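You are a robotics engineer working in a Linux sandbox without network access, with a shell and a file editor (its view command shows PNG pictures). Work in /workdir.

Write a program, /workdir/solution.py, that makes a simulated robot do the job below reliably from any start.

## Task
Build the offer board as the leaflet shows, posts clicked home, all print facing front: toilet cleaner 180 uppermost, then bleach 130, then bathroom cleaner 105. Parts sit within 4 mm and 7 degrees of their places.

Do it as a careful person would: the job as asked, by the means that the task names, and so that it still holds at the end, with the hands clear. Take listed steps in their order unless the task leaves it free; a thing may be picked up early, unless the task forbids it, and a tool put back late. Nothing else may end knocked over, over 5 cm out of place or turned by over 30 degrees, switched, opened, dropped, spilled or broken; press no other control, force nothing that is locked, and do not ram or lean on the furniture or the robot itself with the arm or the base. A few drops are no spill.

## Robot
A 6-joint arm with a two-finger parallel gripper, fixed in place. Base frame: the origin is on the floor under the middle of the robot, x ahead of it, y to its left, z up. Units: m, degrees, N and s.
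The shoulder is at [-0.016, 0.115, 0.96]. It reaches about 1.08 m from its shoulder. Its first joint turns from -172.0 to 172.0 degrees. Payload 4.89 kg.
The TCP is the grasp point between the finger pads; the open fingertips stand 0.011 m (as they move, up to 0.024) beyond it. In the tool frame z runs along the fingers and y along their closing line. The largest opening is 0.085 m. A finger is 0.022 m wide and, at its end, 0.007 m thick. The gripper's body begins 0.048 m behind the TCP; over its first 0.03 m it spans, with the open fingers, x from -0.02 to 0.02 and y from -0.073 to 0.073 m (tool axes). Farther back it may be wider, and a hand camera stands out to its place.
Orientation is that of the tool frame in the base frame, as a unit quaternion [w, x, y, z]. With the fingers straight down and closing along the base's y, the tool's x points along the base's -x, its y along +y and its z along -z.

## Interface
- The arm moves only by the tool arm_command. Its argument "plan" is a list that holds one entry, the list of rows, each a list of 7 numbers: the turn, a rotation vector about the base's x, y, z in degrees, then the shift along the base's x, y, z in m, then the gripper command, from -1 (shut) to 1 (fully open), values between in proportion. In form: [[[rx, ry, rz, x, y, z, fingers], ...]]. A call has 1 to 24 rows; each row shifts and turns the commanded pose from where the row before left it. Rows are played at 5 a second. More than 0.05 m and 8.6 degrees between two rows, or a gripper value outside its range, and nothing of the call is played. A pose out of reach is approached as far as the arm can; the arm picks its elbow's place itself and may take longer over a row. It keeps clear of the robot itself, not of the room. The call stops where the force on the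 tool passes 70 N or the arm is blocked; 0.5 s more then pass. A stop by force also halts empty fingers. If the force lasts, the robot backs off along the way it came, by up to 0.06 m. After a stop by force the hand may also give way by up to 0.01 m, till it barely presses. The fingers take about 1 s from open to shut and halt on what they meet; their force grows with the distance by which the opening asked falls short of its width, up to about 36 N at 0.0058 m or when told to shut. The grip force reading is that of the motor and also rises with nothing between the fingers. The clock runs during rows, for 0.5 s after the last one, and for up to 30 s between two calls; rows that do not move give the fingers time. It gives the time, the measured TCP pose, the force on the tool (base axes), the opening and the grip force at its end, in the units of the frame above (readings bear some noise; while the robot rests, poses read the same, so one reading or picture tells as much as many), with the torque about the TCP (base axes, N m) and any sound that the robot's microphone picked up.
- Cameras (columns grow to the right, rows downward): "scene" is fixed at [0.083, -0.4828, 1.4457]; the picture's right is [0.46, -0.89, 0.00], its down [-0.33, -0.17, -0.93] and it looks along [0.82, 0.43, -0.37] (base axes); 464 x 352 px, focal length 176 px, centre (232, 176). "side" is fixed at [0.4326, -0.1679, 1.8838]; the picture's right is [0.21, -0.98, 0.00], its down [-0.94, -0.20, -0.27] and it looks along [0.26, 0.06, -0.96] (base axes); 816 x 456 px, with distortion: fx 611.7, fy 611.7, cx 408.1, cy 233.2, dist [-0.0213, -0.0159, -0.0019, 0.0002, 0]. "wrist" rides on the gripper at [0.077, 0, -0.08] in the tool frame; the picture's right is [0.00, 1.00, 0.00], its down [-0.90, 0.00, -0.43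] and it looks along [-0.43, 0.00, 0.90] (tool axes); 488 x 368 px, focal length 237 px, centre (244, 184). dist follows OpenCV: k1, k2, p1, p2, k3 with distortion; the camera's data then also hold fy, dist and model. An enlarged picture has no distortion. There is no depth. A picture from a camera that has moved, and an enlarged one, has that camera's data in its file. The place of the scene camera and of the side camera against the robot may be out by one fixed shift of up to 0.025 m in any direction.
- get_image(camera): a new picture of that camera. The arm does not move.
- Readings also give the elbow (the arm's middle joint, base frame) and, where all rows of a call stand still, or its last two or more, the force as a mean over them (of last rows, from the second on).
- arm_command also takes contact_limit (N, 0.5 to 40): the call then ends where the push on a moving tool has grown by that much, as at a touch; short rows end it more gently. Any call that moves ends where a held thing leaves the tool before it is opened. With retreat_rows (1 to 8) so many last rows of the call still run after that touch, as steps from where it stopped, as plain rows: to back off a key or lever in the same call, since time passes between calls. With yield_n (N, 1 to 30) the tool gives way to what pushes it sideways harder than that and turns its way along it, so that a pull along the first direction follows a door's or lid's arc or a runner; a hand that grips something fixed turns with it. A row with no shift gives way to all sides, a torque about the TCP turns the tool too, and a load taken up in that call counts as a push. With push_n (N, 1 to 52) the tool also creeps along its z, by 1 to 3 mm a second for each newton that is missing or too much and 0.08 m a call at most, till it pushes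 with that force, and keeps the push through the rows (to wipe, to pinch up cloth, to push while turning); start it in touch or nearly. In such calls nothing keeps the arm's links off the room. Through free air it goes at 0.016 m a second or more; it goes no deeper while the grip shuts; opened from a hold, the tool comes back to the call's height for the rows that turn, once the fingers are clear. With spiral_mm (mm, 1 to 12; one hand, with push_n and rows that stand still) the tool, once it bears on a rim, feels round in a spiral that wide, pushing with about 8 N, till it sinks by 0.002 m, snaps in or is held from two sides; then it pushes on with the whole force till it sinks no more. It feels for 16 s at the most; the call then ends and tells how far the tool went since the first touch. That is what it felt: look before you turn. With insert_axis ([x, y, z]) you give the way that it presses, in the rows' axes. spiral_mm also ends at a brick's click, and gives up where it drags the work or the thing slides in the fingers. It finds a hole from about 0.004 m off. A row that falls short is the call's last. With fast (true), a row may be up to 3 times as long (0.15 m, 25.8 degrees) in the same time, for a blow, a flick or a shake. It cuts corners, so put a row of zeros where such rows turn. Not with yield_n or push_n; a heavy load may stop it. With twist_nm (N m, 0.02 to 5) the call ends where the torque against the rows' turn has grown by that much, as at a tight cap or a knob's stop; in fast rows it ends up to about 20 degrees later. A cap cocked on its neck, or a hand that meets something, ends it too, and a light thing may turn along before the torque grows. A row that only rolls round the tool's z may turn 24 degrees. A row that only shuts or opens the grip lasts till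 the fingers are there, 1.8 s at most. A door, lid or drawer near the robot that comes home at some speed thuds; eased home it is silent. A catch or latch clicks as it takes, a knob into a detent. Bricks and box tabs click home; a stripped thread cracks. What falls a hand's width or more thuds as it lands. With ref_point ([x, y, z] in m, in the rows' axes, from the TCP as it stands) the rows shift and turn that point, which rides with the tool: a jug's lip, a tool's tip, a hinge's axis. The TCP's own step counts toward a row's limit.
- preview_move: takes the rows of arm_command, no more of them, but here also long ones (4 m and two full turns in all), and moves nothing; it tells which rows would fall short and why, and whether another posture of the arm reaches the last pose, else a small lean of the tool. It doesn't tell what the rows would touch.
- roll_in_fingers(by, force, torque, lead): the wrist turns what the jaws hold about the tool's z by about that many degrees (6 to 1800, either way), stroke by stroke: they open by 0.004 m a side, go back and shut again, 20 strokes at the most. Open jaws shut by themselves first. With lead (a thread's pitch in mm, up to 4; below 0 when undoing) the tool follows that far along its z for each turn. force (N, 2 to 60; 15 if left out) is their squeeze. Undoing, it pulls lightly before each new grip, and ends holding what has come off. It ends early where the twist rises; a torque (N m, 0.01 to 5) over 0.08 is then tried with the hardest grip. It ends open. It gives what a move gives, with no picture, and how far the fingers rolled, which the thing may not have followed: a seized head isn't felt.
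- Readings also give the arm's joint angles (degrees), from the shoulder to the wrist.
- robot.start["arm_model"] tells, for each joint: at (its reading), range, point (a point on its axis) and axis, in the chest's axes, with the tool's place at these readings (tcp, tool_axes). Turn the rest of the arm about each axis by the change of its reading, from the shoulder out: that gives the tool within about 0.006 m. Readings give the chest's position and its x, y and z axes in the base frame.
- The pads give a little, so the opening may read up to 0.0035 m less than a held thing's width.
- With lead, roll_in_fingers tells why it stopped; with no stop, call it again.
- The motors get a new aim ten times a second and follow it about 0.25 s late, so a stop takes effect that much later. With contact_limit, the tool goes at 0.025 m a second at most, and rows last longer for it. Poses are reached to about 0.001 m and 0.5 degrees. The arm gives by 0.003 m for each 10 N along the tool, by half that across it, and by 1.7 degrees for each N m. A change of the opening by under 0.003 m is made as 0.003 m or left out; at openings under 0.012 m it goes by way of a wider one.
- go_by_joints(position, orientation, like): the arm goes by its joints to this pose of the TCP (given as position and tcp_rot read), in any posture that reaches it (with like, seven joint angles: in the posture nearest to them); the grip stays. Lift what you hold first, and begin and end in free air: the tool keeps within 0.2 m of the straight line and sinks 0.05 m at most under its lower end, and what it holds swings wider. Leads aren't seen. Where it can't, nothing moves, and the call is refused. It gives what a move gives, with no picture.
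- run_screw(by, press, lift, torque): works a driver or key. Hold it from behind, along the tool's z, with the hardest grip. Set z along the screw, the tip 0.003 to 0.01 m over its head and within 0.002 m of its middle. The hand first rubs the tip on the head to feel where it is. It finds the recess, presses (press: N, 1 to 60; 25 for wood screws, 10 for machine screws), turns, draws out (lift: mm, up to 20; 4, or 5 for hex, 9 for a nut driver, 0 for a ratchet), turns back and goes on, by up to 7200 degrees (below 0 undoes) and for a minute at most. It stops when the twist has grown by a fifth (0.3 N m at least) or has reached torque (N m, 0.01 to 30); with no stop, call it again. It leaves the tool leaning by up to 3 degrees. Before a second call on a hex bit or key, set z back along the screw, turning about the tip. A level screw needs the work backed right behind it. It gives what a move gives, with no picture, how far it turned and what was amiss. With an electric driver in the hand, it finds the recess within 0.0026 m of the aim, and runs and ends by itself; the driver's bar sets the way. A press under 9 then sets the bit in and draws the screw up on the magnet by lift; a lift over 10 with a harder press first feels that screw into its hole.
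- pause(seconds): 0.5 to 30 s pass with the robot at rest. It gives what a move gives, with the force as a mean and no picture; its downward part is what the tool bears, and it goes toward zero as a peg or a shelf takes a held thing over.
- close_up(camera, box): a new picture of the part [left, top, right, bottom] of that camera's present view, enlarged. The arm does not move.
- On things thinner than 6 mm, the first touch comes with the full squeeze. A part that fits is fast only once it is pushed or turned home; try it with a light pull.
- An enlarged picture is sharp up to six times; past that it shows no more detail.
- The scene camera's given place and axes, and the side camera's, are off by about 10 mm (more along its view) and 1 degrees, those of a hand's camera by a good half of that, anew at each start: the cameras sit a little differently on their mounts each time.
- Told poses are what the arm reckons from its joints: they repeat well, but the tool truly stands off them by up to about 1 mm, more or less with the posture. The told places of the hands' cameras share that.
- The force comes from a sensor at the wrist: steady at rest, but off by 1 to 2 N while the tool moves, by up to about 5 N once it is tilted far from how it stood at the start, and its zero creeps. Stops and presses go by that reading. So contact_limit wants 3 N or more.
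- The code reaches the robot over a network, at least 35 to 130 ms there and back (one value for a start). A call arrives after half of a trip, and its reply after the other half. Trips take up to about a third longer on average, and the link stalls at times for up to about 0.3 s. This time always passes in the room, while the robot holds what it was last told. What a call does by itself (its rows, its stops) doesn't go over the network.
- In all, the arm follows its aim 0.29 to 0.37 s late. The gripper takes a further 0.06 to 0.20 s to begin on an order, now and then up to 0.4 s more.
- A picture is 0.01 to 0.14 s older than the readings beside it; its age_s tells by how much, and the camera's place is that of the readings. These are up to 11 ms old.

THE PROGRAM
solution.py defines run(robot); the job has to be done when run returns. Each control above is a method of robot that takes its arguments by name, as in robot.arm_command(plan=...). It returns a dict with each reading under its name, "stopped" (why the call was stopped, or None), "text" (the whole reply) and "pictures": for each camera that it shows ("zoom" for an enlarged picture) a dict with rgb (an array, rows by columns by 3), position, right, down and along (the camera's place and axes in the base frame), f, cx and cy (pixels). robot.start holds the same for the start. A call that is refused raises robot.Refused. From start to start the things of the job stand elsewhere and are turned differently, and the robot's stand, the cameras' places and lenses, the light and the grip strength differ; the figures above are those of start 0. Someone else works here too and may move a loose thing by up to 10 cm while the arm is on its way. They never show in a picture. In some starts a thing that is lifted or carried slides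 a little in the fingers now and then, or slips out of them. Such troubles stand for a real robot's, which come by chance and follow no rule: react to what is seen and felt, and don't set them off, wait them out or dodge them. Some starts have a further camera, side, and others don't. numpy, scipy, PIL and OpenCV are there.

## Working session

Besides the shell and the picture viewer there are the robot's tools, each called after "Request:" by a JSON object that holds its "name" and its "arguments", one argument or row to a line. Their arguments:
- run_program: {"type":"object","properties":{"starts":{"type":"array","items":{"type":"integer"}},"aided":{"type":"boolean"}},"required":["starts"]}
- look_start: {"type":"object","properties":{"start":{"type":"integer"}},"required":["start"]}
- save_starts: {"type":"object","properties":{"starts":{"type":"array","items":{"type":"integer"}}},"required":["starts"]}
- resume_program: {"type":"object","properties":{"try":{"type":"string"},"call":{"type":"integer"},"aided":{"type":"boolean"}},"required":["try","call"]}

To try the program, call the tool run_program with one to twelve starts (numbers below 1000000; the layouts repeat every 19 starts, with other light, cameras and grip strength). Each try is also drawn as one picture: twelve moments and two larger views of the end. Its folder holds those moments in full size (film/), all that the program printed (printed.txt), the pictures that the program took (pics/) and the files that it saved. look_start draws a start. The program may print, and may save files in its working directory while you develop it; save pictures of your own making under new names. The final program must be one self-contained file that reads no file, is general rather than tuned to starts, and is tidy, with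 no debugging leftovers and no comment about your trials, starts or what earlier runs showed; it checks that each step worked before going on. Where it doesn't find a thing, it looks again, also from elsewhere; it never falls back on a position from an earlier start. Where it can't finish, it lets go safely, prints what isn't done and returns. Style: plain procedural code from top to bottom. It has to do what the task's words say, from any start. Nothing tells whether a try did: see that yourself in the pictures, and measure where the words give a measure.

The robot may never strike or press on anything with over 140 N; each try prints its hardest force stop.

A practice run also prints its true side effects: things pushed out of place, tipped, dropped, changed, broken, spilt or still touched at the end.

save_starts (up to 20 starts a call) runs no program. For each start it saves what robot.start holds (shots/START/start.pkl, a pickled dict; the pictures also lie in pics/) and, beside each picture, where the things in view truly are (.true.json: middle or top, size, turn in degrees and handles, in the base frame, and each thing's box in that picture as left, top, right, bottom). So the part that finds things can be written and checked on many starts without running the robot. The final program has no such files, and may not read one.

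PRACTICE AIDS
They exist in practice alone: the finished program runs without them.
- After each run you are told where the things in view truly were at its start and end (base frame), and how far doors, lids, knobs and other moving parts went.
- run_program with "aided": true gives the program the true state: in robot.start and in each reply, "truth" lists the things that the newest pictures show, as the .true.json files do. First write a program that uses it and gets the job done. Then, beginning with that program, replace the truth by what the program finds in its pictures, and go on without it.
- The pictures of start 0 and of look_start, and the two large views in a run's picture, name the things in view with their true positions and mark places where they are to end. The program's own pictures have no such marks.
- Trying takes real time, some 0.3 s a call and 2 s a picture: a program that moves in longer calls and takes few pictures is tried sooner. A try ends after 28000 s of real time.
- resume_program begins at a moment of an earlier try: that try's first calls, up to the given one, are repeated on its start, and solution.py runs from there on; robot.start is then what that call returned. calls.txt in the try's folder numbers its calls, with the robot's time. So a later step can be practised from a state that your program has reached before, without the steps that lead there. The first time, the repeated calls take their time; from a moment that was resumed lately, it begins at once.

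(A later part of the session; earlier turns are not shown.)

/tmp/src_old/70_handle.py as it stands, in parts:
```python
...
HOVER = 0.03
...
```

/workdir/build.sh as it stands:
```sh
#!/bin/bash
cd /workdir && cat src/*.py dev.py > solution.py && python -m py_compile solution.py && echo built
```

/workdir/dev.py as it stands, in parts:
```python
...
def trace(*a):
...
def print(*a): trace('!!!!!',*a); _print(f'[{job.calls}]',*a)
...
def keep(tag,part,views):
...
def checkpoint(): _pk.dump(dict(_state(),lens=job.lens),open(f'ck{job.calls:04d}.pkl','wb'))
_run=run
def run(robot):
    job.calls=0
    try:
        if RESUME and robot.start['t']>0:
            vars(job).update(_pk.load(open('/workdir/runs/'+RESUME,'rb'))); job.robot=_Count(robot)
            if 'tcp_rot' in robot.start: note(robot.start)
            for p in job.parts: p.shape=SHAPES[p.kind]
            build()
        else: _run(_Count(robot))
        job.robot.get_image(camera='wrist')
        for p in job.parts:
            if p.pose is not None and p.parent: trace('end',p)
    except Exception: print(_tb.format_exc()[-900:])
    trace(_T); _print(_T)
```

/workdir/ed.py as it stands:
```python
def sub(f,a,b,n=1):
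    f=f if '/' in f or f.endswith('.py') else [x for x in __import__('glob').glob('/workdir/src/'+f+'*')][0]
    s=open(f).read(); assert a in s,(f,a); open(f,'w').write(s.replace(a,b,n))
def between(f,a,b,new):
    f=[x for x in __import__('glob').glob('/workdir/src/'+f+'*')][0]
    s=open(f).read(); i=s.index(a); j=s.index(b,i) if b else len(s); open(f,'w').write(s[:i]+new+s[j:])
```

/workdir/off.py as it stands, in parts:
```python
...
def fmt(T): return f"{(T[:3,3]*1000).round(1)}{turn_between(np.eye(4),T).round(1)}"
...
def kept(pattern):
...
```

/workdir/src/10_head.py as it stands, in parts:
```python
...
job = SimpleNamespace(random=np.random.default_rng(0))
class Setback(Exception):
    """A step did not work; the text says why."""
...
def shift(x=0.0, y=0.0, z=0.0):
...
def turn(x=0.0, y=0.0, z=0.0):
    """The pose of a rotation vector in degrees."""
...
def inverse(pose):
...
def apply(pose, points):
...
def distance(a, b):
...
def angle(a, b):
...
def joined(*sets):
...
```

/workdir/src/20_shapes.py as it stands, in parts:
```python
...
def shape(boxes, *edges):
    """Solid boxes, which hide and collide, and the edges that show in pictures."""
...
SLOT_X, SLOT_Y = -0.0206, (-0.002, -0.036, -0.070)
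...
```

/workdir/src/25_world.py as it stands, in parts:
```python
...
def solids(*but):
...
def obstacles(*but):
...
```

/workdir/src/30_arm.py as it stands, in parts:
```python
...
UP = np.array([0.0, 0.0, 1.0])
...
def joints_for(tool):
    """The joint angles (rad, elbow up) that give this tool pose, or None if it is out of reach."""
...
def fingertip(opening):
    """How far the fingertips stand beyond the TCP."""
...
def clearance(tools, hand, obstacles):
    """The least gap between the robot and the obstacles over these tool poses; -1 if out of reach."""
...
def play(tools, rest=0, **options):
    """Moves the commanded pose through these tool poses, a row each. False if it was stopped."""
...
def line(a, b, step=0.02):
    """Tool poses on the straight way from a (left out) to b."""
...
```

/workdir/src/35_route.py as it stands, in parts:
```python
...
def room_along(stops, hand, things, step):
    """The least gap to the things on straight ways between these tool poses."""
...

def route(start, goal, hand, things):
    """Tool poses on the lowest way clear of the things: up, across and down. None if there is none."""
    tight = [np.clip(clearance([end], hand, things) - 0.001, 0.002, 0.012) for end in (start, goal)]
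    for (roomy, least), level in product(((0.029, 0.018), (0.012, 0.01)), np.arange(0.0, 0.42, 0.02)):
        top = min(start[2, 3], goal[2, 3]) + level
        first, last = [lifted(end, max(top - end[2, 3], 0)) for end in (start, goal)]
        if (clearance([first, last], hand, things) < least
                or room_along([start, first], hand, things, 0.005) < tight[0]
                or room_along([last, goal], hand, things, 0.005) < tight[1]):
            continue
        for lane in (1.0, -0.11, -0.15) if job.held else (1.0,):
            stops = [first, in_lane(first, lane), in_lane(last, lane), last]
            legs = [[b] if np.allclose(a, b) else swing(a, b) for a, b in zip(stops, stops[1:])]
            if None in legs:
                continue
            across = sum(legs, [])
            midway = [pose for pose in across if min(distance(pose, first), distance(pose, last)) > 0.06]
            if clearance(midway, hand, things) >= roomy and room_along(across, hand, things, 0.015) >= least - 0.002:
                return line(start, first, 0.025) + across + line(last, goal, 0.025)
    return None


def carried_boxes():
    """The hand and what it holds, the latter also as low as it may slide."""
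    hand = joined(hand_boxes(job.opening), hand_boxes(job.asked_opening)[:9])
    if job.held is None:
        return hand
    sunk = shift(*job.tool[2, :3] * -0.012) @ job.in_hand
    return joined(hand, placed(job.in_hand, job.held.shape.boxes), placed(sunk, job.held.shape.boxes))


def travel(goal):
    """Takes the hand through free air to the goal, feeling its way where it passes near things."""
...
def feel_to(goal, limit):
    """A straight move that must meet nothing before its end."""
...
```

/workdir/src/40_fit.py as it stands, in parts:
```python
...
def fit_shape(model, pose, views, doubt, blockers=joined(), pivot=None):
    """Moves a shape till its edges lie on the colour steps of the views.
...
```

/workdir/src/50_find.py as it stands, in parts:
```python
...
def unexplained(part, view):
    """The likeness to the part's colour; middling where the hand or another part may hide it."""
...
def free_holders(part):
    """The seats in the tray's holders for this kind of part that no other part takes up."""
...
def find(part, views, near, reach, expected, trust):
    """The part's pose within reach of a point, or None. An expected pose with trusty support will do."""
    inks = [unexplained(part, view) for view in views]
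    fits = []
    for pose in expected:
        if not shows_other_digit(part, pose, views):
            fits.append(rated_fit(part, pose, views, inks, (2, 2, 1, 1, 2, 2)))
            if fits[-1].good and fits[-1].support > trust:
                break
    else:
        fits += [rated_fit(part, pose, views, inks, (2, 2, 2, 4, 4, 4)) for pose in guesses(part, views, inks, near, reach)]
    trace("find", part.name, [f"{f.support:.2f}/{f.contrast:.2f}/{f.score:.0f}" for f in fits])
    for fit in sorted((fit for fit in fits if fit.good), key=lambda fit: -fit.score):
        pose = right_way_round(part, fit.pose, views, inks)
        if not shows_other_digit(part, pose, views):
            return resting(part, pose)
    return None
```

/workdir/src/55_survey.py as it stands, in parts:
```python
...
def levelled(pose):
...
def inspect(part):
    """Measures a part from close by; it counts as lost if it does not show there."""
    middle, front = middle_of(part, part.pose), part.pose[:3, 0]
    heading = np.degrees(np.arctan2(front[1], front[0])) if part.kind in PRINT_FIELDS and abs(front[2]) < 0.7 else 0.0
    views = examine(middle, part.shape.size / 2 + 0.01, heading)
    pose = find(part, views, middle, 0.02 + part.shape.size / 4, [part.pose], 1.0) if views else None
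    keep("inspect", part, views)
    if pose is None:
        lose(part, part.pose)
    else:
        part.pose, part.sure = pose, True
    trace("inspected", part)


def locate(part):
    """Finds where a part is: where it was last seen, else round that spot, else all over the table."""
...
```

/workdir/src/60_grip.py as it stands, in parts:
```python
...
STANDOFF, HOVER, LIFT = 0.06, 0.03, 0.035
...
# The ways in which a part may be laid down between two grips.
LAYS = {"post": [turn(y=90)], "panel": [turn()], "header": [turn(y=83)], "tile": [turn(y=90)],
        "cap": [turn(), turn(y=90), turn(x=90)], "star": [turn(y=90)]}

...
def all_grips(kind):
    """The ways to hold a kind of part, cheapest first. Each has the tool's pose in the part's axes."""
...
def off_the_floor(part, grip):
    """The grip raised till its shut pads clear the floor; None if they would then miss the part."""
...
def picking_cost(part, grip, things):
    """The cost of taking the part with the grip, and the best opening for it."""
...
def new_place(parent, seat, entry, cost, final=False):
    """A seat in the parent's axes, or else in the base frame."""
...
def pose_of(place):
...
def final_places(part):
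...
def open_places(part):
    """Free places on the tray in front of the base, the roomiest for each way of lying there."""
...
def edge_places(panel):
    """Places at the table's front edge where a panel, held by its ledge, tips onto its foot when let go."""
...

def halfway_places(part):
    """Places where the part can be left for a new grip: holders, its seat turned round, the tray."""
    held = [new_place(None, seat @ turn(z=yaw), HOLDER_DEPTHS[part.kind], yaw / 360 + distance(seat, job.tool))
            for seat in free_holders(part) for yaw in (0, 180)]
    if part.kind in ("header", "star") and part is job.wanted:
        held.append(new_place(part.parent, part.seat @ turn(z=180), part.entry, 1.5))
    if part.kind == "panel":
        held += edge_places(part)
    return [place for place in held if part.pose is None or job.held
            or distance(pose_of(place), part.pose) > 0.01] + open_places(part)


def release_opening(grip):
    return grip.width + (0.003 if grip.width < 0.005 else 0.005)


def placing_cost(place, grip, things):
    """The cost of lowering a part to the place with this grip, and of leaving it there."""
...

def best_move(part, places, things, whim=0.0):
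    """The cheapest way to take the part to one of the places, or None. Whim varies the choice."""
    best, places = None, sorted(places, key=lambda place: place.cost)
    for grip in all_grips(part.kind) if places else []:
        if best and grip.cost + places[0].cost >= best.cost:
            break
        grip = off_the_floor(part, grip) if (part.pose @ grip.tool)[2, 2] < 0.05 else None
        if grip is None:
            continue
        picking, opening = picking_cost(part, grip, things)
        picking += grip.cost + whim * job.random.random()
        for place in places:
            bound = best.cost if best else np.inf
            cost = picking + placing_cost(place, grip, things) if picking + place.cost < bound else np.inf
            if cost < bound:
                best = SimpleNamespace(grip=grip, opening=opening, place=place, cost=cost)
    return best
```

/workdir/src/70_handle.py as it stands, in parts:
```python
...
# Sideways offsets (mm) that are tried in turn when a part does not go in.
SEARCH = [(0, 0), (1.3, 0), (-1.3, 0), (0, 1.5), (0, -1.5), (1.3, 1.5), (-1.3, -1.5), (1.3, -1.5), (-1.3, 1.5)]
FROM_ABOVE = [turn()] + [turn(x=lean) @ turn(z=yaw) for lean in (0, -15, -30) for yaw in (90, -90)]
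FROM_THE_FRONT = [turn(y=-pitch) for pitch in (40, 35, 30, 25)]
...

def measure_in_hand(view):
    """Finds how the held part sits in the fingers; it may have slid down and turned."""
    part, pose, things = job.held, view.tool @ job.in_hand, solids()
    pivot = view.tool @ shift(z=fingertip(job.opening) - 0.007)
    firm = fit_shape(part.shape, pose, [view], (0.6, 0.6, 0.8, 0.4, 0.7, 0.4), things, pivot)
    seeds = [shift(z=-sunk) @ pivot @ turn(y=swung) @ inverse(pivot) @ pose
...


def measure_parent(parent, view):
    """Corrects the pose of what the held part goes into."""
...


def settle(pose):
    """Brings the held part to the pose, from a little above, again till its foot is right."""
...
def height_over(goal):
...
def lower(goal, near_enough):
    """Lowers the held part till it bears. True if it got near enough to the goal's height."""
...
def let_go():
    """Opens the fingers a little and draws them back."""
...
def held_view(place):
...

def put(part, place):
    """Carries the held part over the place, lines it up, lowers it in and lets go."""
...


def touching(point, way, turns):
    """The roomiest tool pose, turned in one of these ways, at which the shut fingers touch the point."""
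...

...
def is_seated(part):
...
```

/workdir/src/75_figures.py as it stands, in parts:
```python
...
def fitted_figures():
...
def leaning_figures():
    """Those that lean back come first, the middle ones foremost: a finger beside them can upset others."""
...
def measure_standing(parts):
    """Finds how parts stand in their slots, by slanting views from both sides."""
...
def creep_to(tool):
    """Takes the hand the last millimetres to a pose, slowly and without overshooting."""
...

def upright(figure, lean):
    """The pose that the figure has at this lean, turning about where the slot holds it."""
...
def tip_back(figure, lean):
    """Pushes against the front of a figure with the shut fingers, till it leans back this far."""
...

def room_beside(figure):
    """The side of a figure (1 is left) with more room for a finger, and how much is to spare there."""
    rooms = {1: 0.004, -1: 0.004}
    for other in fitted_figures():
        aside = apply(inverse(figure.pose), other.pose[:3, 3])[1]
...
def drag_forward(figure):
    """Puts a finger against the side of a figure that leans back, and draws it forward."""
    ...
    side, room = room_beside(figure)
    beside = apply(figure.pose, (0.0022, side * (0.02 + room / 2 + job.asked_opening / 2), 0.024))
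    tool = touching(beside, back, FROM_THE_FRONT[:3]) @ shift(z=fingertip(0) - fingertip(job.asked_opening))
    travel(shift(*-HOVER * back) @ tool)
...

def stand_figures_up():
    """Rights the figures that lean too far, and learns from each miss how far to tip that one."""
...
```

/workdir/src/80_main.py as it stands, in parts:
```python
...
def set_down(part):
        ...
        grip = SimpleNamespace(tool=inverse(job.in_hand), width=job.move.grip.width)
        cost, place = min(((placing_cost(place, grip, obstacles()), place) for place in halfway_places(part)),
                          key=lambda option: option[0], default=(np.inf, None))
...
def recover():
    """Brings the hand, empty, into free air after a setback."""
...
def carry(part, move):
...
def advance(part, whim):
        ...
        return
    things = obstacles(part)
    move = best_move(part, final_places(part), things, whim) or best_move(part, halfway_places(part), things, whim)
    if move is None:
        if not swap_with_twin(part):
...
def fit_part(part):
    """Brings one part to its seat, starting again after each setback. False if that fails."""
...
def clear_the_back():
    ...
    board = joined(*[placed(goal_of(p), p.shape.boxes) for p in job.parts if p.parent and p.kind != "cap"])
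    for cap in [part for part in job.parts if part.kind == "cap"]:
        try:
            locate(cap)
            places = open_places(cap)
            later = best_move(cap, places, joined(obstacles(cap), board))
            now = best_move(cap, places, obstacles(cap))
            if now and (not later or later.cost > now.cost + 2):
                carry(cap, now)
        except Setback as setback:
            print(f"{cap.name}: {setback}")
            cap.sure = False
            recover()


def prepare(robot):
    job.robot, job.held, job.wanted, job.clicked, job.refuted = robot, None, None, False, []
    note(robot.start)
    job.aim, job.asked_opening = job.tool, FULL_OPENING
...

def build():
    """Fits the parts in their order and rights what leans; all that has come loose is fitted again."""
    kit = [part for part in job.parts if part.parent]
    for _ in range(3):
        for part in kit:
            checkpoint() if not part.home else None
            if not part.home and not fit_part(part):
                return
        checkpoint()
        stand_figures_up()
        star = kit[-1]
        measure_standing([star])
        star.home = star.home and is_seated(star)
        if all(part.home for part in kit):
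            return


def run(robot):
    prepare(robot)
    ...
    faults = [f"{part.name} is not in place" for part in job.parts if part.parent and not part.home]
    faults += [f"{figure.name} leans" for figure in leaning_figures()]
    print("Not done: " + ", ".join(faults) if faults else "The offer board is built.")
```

View /workdir/view/a.png

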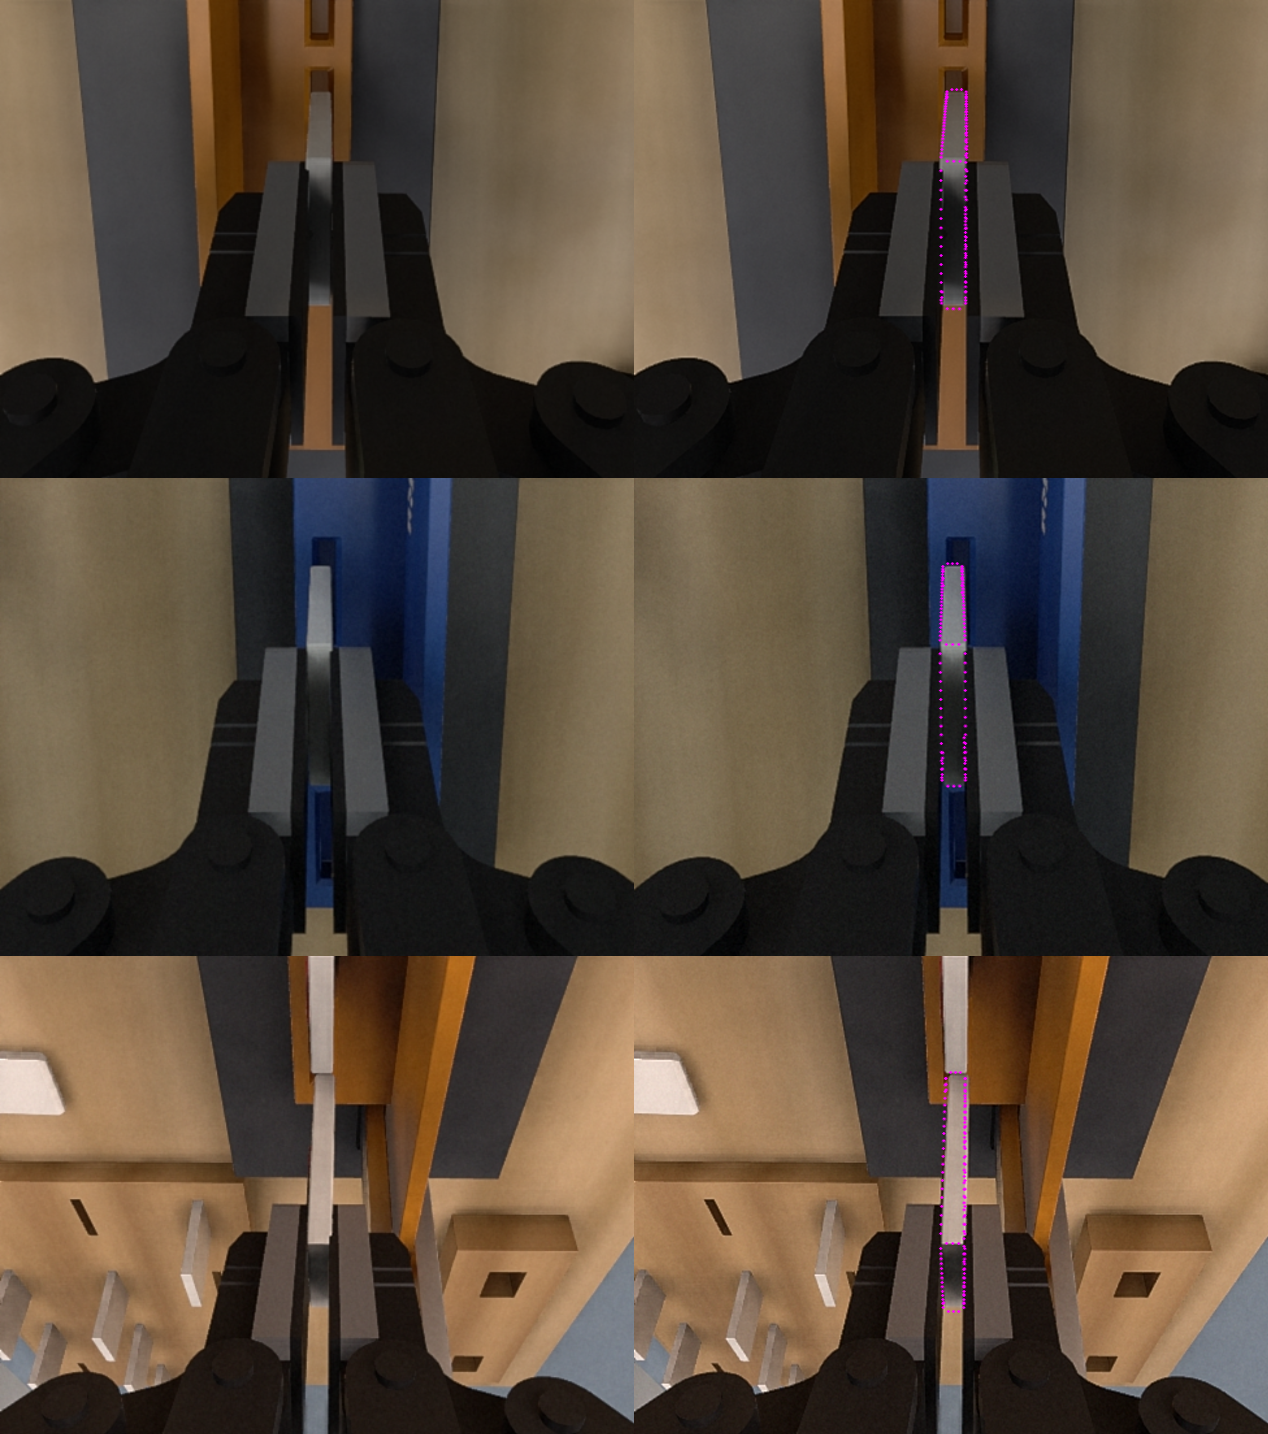

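```bash
cd /workdir && cp -r src /tmp/src_035 && python - <<'EOF'
exec(open('ed.py').read())
# --- routes
sub('35','''def route(start, goal, hand, things):
    """Tool poses on the lowest way clear of the things: up, across and down. None if there is none."""
    tight = [np.clip(clearance([end], hand, things) - 0.001, 0.002, 0.012) for end in (start, goal)]
''','''def room_needed(end, hand, things):
    """The gap to keep next to an end of a way: little less than there is at that end."""
    return np.clip(clearance([end], hand, things) - 0.001, 0.002, 0.012)


def arch(start, goal, hand, things):
    """Tool poses on the lowest way clear of the things: up, across and down. None if there is none."""
    tight = [room_needed(end, hand, things) for end in (start, goal)]
''')
sub('35','def carried_boxes():','''def edged_out(stops, hand, things):
    """The stops with one more: the best of some random short steps toward more room and height."""
    end, normal = stops[-1], job.random.normal
    steps = [shift(*normal(0, 0.02, 3)) @ end @ turn(*normal(0, 4, 3)) for _ in range(50)]
    steps.sort(key=lambda step: -clearance([step], hand, things) - 0.3 * step[2, 3])
    tight = room_needed(end, hand, things)
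    return stops + [next((step for step in steps if room_along([end, step], hand, things, 0.004) >= tight), end)]


def route(start, goal, hand, things):
    """Tool poses from start to goal, edging out of tight spots at either end. None if there is no way."""
    out, into = [start], [goal]
    for _ in range(12 if joints_for(goal) is not None else 0):
        path = arch(out[-1], into[-1], hand, things)
        if path is not None:
            first, last = ([pose for a, b in zip(stops, stops[1:]) for pose in line(a, b)] for stops in (out, into[::-1]))
            return first + path + last
        out, into = edged_out(out, hand, things), edged_out(into, hand, things)
    return None


def carried_boxes():''')
# --- no views
sub('50','''    inks = [unexplained(part, view) for view in views]
    fits = []
''','''    if not views:
        return None
    inks, fits = [unexplained(part, view) for view in views], []
''')
sub('55',"[part.pose], 1.0) if views else None","[part.pose], 1.0)")
# --- look-ahead
sub('60','''"header": [turn(y=83)], "tile": [turn(y=90)],
        "cap": [turn(), turn(y=90), turn(x=90)], "star": [turn(y=90)]}''','''"header": [turn(y=83), turn(y=-83)],
        "tile": [turn(y=90), turn(y=-90)], "cap": [turn(), turn(y=90), turn(x=90), turn(x=180)],
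        "star": [turn(y=90), turn(y=-90)]}''')
sub('60','''def halfway_places(part):
    """Places where the part can be left for a new grip: holders, its seat turned round, the tray."""
    held = [''','''def standing_places(part):
    """Places where the part ends up standing: the holders, its own seat turned round, the table's edge."""
    places = [''')
sub('60','''            for seat in free_holders(part) for yaw in (0, 180)]''','''              for seat in free_holders(part) for yaw in (0, 180)]''')
between('60','''    if part.kind in ("header", "star") and part is job.wanted:''','def release_opening','''    if part.kind in ("header", "star") and part is job.wanted:
        places.append(new_place(part.parent, part.seat @ turn(z=180), part.entry, 1.5))
    if part.kind == "panel":
        places += edge_places(part)
    return [place for place in places if part is job.held or distance(pose_of(place), part.pose) > 0.01]


''')
between('60','def best_move',None,'''def best_move(part, places, things, whim=0.0, helps=lambda place: True):
    """The cheapest way to take the part to one of the places that help, or None. Whim varies the choice."""
    best, places = None, sorted(places, key=lambda place: place.cost)
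    for grip in all_grips(part.kind) if places else []:
        if best and grip.cost + places[0].cost >= best.cost:
            break
        grip = off_the_floor(part, grip) if (part.pose @ grip.tool)[2, 2] < 0.05 else None
        if grip is None:
            continue
        picking, opening = picking_cost(part, grip, things)
        picking += grip.cost + whim * job.random.random()
        for place in places:
            bound = best.cost if best else np.inf
            cost = picking + placing_cost(place, grip, things) if picking + place.cost < bound else np.inf
            if cost < bound and helps(place):
                best = SimpleNamespace(grip=grip, opening=opening, place=place, cost=cost)
    return best


def next_move(part, whim):
    """The move to the part's seat if there is one, else one that leads there by a new grip, else any."""
    things, final, standing, lying = obstacles(part), final_places(part), standing_places(part), open_places(part)
    verdicts = {id(place): True for place in standing}

    def helps(place):
        if id(place) not in verdicts:
            there = SimpleNamespace(kind=part.kind, shape=part.shape, pose=pose_of(place))
            verdicts[id(place)] = any(best_move(there, onward, things) for onward in (final, standing))
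        return verdicts[id(place)]

    return (best_move(part, final, things, whim) or best_move(part, standing + lying, things, whim, helps)
            or best_move(part, lying, things, whim + 2))


''')
sub('80','for place in halfway_places(part)),','for place in standing_places(part) + open_places(part)),')
sub('80','''    things = obstacles(part)
    move = best_move(part, final_places(part), things, whim) or best_move(part, halfway_places(part), things, whim)
''','''    move = next_move(part, whim)
''')
between('80','''    for cap in [part for part in job.parts if part.kind == "cap"]:''','def prepare','''    for cap in [part for part in job.parts if part.kind == "cap"]:
        for attempt in range(4):
            try:
                locate(cap)
                places = open_places(cap)
                later = best_move(cap, places, joined(obstacles(cap), board))
                now = best_move(cap, places, obstacles(cap), 0.5 * attempt)
                if now and (not later or later.cost > now.cost + 2):
                    carry(cap, now)
                break
            except Setback as setback:
                print(f"{cap.name}: {setback}")
                cap.sure = False
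                recover()


''')
# --- slides
between('70','def measure_in_hand','def measure_parent','''def measure_in_hand(view, depths=np.arange(0, 0.025, 0.003), benefit=0.1):
    """Finds how the held part sits in the fingers. True if it has slid by one of the depths or turned."""
    part, pose, things = job.held, view.tool @ job.in_hand, solids()
    pivot = view.tool @ shift(z=fingertip(job.opening) - 0.007)
    firm = fit_shape(part.shape, pose, [view], (0.6, 0.6, 0.8, 0.4, 0.7, 0.4), things, pivot)
    seeds = [shift(z=-sunk) @ pivot @ turn(y=swung) @ inverse(pivot) @ pose
             for sunk, swung in product(depths, (0, 4, -4, 9, -9))]
    fits = [fit_shape(part.shape, seed, [view], (0.7, 0.6, 1.2, 0.4, 1.8, 0.4), things, pivot) for seed in seeds]
    slid = max(fits, key=lambda fit: fit.support * min(fit.weight / max(firm.weight, 1), 1) ** 0.5
               - 0.01 * angle(fit.pose, pose))
    best = slid if slid.support > firm.support + benefit else firm
    trace("in hand", firm.support, firm.evidence, inverse(pose) @ firm.pose, "SLID" if best is slid else "", slid.support, slid.evidence, inverse(pose) @ slid.pose)
    keep("hand", part, [view])
    if best.support < 0.3:
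        raise Setback("it does not show in the fingers as expected")
    job.in_hand = inverse(view.tool) @ best.pose
    return best is slid


''')
between('70','def put(','def touching','''def beside(goal, x, y, z):
    """The pose moved along its own level axes and upward."""
    heading = turn(z=np.degrees(np.arctan2(goal[1, 0], goal[0, 0])))
    return shift(*apply(heading, (x, y, z))) @ goal


def feel_rim(place):
    """Stands the held part on the rim of its seat, which tells how low it hangs in the fingers."""
    rim = beside(pose_of(place), -0.005, 0, place.entry)
    feel_to(shift(z=0.022 - height_over(rim)) @ job.aim, 25)
    settle(shift(z=0.022) @ rim)
    lower(rim, 0.03)
    trace("rim", height_over(rim) * 1000)
    job.in_hand = inverse(job.tool) @ shift(z=-height_over(rim)) @ job.tool @ job.in_hand
    measure_in_hand(held_view(place), (-0.002, 0, 0.002), 0.06)


def put(part, place):
    """Carries the held part over the place, lines it up, lowers it in and lets go."""
    travel(shift(z=place.entry + HOVER) @ pose_of(place) @ inverse(job.in_hand))
    view = held_view(place)
    doubtful = measure_in_hand(view)
    if place.parent:
        measure_parent(place.parent, view)
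    goal, near_enough = pose_of(place), np.clip(place.entry - 0.0025, 0.0045, 0.006) if place.entry else 0.02
    for x, y in np.array(SEARCH) / 1000:
        if doubtful and 0 < place.entry < 0.02:
            feel_rim(place)
        settle(beside(goal, x, y, place.entry + 0.004))
        if lower(goal, near_enough):
            break
        doubtful = True
        if not 0 < place.entry < 0.02:
            measure_in_hand(held_view(place))
    else:
        raise Setback("it does not go in")
    trace("seated", inverse(goal) @ job.tool @ job.in_hand)
    let_go()


''')
sub('70','SEARCH = [(0, 0), (1.3, 0), (-1.3, 0), (0, 1.5), (0, -1.5), (1.3, 1.5), (-1.3, -1.5), (1.3, -1.5), (-1.3, 1.5)]',
 'SEARCH = [(0, 0), (0, 0), (1.4, 0), (-1.4, 0), (0, 1.8), (0, -1.8), (2.8, 0), (-2.8, 0), (1.4, 1.8), (-1.4, -1.8)]')
sub('75','beside = apply(figure.pose','midway = apply(figure.pose')
sub('75','touching(beside, back','touching(midway, back')
EOF
cat src/75_figures.py | sed -n 1,30p; sed -n '/^def put/,/^def touching/p' /tmp/src_035/70_handle.py
```

```text
# ---------------------------------------------------------------- standing the figures upright
# A figure can lean in its slot by more than is allowed, and jolts to the board make it do so.

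LEAN_FORWARD, LEAN_BACK = -4.7, 4.5


def fitted_figures():
    return [part for part in job.parts if part.digit and part.home]


def lean_of(figure):
    """How far the figure leans back, in degrees."""
    return np.degrees(np.arcsin(figure.pose[:3, 2] @ job.base.pose[:3, 0]))


def leans(figure):
    return not LEAN_FORWARD < lean_of(figure) < LEAN_BACK


def leaning_figures():
    """Those that lean back come first, the middle ones foremost: a finger beside them can upset others."""
    return sorted(filter(leans, fitted_figures()), key=lambda figure: (lean_of(figure) < 0, figure.seat[1, 3] != SLOT_Y[1]))


def measure_standing(parts):
    """Finds how parts stand in their slots, by slanting views from both sides."""
    seats, views = [goal_of(part) for part in parts], [[] for _ in parts]
    for yaw in (40, -40) if parts else ():
        if go_to_view(np.mean([middle_of(part, seat) for part, seat in zip(parts, seats)], 0), yaw, 60, 0.25):
            for part, seat, pictures in zip(parts, seats, views):
def put(part, place):
    """Carries the held part over the place, lines it up, lowers it in and lets go."""
    travel(shift(z=place.entry + HOVER) @ pose_of(place) @ inverse(job.in_hand))
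    view = held_view(place)
    measure_in_hand(view)
    if place.parent:
        measure_parent(place.parent, view)
    goal, near_enough = pose_of(place), np.clip(place.entry / 2, 0.0035, 0.005)
    for aside in SEARCH if place.entry else SEARCH[:1]:
        settle(shift(*apply(turn(z=np.degrees(np.arctan2(goal[1, 0], goal[0, 0]))), (*np.array(aside) / 1000, place.entry + 0.004))) @ goal)
        if lower(goal, near_enough):
            break
        measure_in_hand(held_view(place))
        if height_over(goal) < near_enough or not place.entry and height_over(goal) < 0.01:
            break
    else:
        raise Setback("it does not go in")
    trace("seated", inverse(goal) @ job.tool @ job.in_hand)
    let_go()


def touching(point, way, turns):
```

```bash
cd /workdir && python - <<'EOF'
exec(open('ed.py').read())
between('75','# ---','def measure_standing','''# ---------------------------------------------------------------- standing the figures and the star upright
# They can lean in their slots by more than is allowed, and jolts to the board make them do so.

LEAN_FORWARD, LEAN_BACK = -4.7, 5.0


def fitted(kind):
    return [part for part in job.parts if part.kind == kind and part.home]


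def lean_of(part):
    """How far the part leans back, in degrees."""
    return np.degrees(np.arcsin(part.pose[:3, 2] @ job.base.pose[:3, 0]))


def leans(part):
    return part.home and not LEAN_FORWARD < lean_of(part) < LEAN_BACK


''')
between('75','def upright(','def room_beside','''def tip_back(part, lean):
    """Pushes against the front of a part with the shut fingers, till it leans back this far."""
    job.asked_opening, back = 0.0, job.base.pose[:3, 0]
    hinge = levelled(job.base.pose)
    hinge[:3, 3] = apply(part.pose, part.entry / 2 * UP)
    spot = apply(hinge @ turn(y=lean), (-0.0026, 0, part.shape.middle[2] + 0.0085))
    tool = touching(spot, back, FROM_THE_FRONT)
    travel(shift(*-HOVER * back) @ tool)
    feel_to(shift(*-0.009 * back) @ tool, 5)
    creep_to(tool)
    trace("tipped", part.name, lean, (job.tool - tool)[:3, 3] * 1000)
    play(line(job.aim, shift(*-0.004 * back) @ job.aim, 0.0005))
    feel_to(shift(*-HOVER * back) @ tool, 10)


''')
sub('75','for other in fitted_figures():','for other in fitted("tile"):')
between('75','def stand_figures_up',None,'''def stand_up(kind):
    """Rights the parts of a kind that lean too far. True if all stood well to begin with."""
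    aims = {part.name: 1.3 for part in fitted(kind)}
    measure_standing(fitted(kind))
    for turn_number in range(12):
        # A finger beside a figure can upset its neighbours, so that comes first, from the middle out.
        leaning = sorted(filter(leans, fitted(kind)), key=lambda part: (lean_of(part) < 0, part.seat[1, 3] != SLOT_Y[1]))
        if not leaning:
            return turn_number == 0
        tipped = [part for part in leaning if lean_of(part) < 0]
        for part in leaning:
            try:
                if lean_of(part) < 0:
                    tip_back(part, aims[part.name])
                elif part.digit:
                    drag_forward(part)
                else:
                    part.home = False
            except Setback as setback:
                print(f"{part.name}: {setback}")
                recover()
        measure_standing(fitted(kind))
        for part in filter(leans, tipped):
            aims[part.name] = np.clip(aims[part.name] - np.sign(lean_of(part)), -0.7, 4.3)
    return False


''')
between('80','def build():','def run(','''def build():
    """Fits the parts in their order and rights what leans; all that has come loose is fitted again."""
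    kit = [part for part in job.parts if part.parent]
    for _ in range(5):
        for part in kit:
            checkpoint() if not part.home else None
            if not part.home and not fit_part(part):
                return
        checkpoint()
        stand_up("tile")
        untouched = stand_up("star")
        for star in fitted("star"):
            star.home = is_seated(star)
        if untouched and all(part.home and not leans(part) for part in kit):
            return


''')
sub('80','''[f"{figure.name} leans" for figure in leaning_figures()]''','''[f"{part.name} leans" for part in job.parts if part.parent and leans(part)]''')
EOF
./build.sh && python /tmp/d1.py >/dev/null 2>&1; cat > /tmp/d3.py <<'EOF'
exec(open('/workdir/off.py').read())
part,views,tr=kept('035_start85/k0456_before.pkl')
m=job.move; job.held=part; job.in_hand=inverse(m.grip.tool); job.opening=m.grip.width; job.asked_opening=0; job.tool=job.aim=part.pose@m.grip.tool
hand,things=carried_boxes(),obstacles()
for k in range(4):
    t=time.time(); r=route(shift(z=LIFT)@job.aim,shift(z=m.place.entry+HOVER)@pose_of(m.place)@m.grip.tool,hand,things)
    print(time.time()-t, r and [round(1000*clearance([p],hand,things)) for p in r])
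part,views,tr=kept('035_start70/k0699_inspect.pkl')
for k in range(3):
    t=time.time(); m=next_move(part,0); print(time.time()-t,m.cost,m.place.final,m.place.entry,fmt(inverse(job.tray)@pose_of(m.place)))
    if m.place.final: break
    part.pose=pose_of(m.place)
EOF
python /tmp/d3.py
```

```text
built
1.0446548461914062 [15, 24, 30, 30, 30, 29, 28, 29, 30, 30, 30, 30, 16, 30, 30, 30, 30, 30, 30, 30, 30, 30, 30, 30, 30, 30, 30, 30, 30, 30, 30, 30, 30, 30, 28, 18]
0.8971343040466309 [15, 24, 30, 29, 30, 30, 30, 30, 30, 30, 30, 30, 20, 13, 22, 30, 30, 30, 30, 30, 30, 18]
0.6493222713470459 [14, 20, 25, 18, 30, 30, 30, 30, 28, 21, 15, 30, 30, 30, 30, 30, 30, 30, 30, 30, 30, 30, 30, 30, 18]
0.6869745254516602 [16, 24, 30, 25, 21, 30, 30, 30, 30, 30, 25, 20, 23, 27, 30, 30, 30, 30, 30, 30, 30, 30, 30, 30, 30, 30, 30, 30, 30, 30, 30, 30, 30, 28, 18]
3.6248862743377686 9.275518516597758 False 0.0 [-130.  225.  -20.][ 69.3 -69.3  69.3]
1.1318941116333008 3.925083804150699 False 0.007 [ -69. -243.  -20.][ 0.  0. -0.]
0.23004722595214844 0.5425083898747625 True 0.007 [-20.2 -71.5 102.9][-0.  -0.5  0.4]
```

```bash
cd /workdir && ls && wc -l src/* && cat build.sh && cat dev.py
```

```text
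__pycache__
build.sh
cal0.npy
dev.py
ed.py
exp.py
lg.sh
lib0.py
log.sh
main0.py
main1.py
meas.py
mont.py
off.py
orth.py
pics
runs
shots
solution.py
src
start0
view
  116 src/10_head.py
  108 src/20_shapes.py
  109 src/25_world.py
  155 src/30_arm.py
  120 src/35_route.py
  155 src/40_fit.py
   19 src/45_calibrate.py
  302 src/50_find.py
  185 src/55_survey.py
  193 src/60_grip.py
  243 src/70_handle.py
  121 src/75_figures.py
  147 src/80_main.py
 1973 total
#!/bin/bash
cd /workdir && cat src/*.py dev.py > solution.py && python -m py_compile solution.py && echo built


# ---- development hooks
import pickle as _pk, time as _tm, copy as _cp, traceback as _tb
np.set_printoptions(suppress=True, linewidth=200, precision=2)
RESUME=None
_T={}; _t0=_tm.time(); _log=open('log.txt','a'); _truth={}
def fmt(T): return f"{(T[:3,3]*1000).round(1)}{turn_between(np.eye(4),T).round(1)}"
def _true(p):
    key={'panel':p.colour,'tile':{'0':'zero','1':'one','2':'two','3':'three','4':'four','5':'five','7':'seven','8':'eight'}.get(p.digit),'post':'sign post'}.get(p.kind,p.kind)
    c=middle_of(p,p.pose); ts=[t for t in _truth.get('now',[]) if key in t['name']]
    if not ts: return ''
    t=min(ts,key=lambda t:np.linalg.norm(c-t['centre']))
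    return f" err{((c-t['centre'])*1000).round(0)} tilt {np.degrees(np.arccos(np.clip(p.pose[2,2],-1,1))):.0f}/{t.get('tilt')}"
def trace(*a):
    out=[]
    for x in a:
        if isinstance(x,np.ndarray): out.append(fmt(x) if x.shape==(4,4) else str(x.round(1)))
        elif isinstance(x,float): out.append(f"{x:.3g}")
        elif isinstance(x,SimpleNamespace): out.append(x.name+(' LOST' if x.pose is None else ' '+fmt(inverse(job.tray)@x.pose)+(' sure' if x.sure else '')+_true(x)))
        else: out.append(str(x).replace("'",""))
    _log.write(f"[{job.calls}] "+' '.join(out)+'\n'); _log.flush()
_print=print
def print(*a): trace('!!!!!',*a); _print(f'[{job.calls}]',*a)
def _state(): return {k:v for k,v in vars(job).items() if k not in ('robot','lens')}
def keep(tag,part,views):
    vs=[_cp.copy(v) for v in views]
    for v in vs: del v.image
    _pk.dump(dict(views=vs,job=_state(),part=part,truth=_truth.get('now')),open(f'k{job.calls:04d}_{tag}.pkl','wb'))
class _Count:
    def __init__(s,r): s.r=r; s.start=r.start; s.Refused=r.Refused
    def __getattr__(s,n):
        def f(**k):
            job.calls+=1
            t=_tm.time(); r=getattr(s.r,n)(**k)
            _T[n]=round(_T.get(n,0)+_tm.time()-t,1); _T['all']=round(_tm.time()-_t0)
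            if r.get('truth'):
                tr=r['truth']; _truth['now']=tr['things'] if isinstance(tr,dict) and 'things' in tr else tr
            h=r['text'].partition('heard:')[2].split('\n')[0]
            if h: trace('heard',h)
            if r.get('stopped') and 'contact_limit' not in k: trace('STOPPED',r['stopped'])
            return r
        return f
def checkpoint(): _pk.dump(dict(_state(),lens=job.lens),open(f'ck{job.calls:04d}.pkl','wb'))
_run=run
def run(robot):
    job.calls=0
    try:
        if RESUME and robot.start['t']>0:
            vars(job).update(_pk.load(open('/workdir/runs/'+RESUME,'rb'))); job.robot=_Count(robot)
            if 'tcp_rot' in robot.start: note(robot.start)
            for p in job.parts: p.shape=SHAPES[p.kind]
            build()
        else: _run(_Count(robot))
        job.robot.get_image(camera='wrist')
        for p in job.parts:
            if p.pose is not None and p.parent: trace('end',p)
    except Exception: print(_tb.format_exc()[-900:])
    trace(_T); _print(_T)
```

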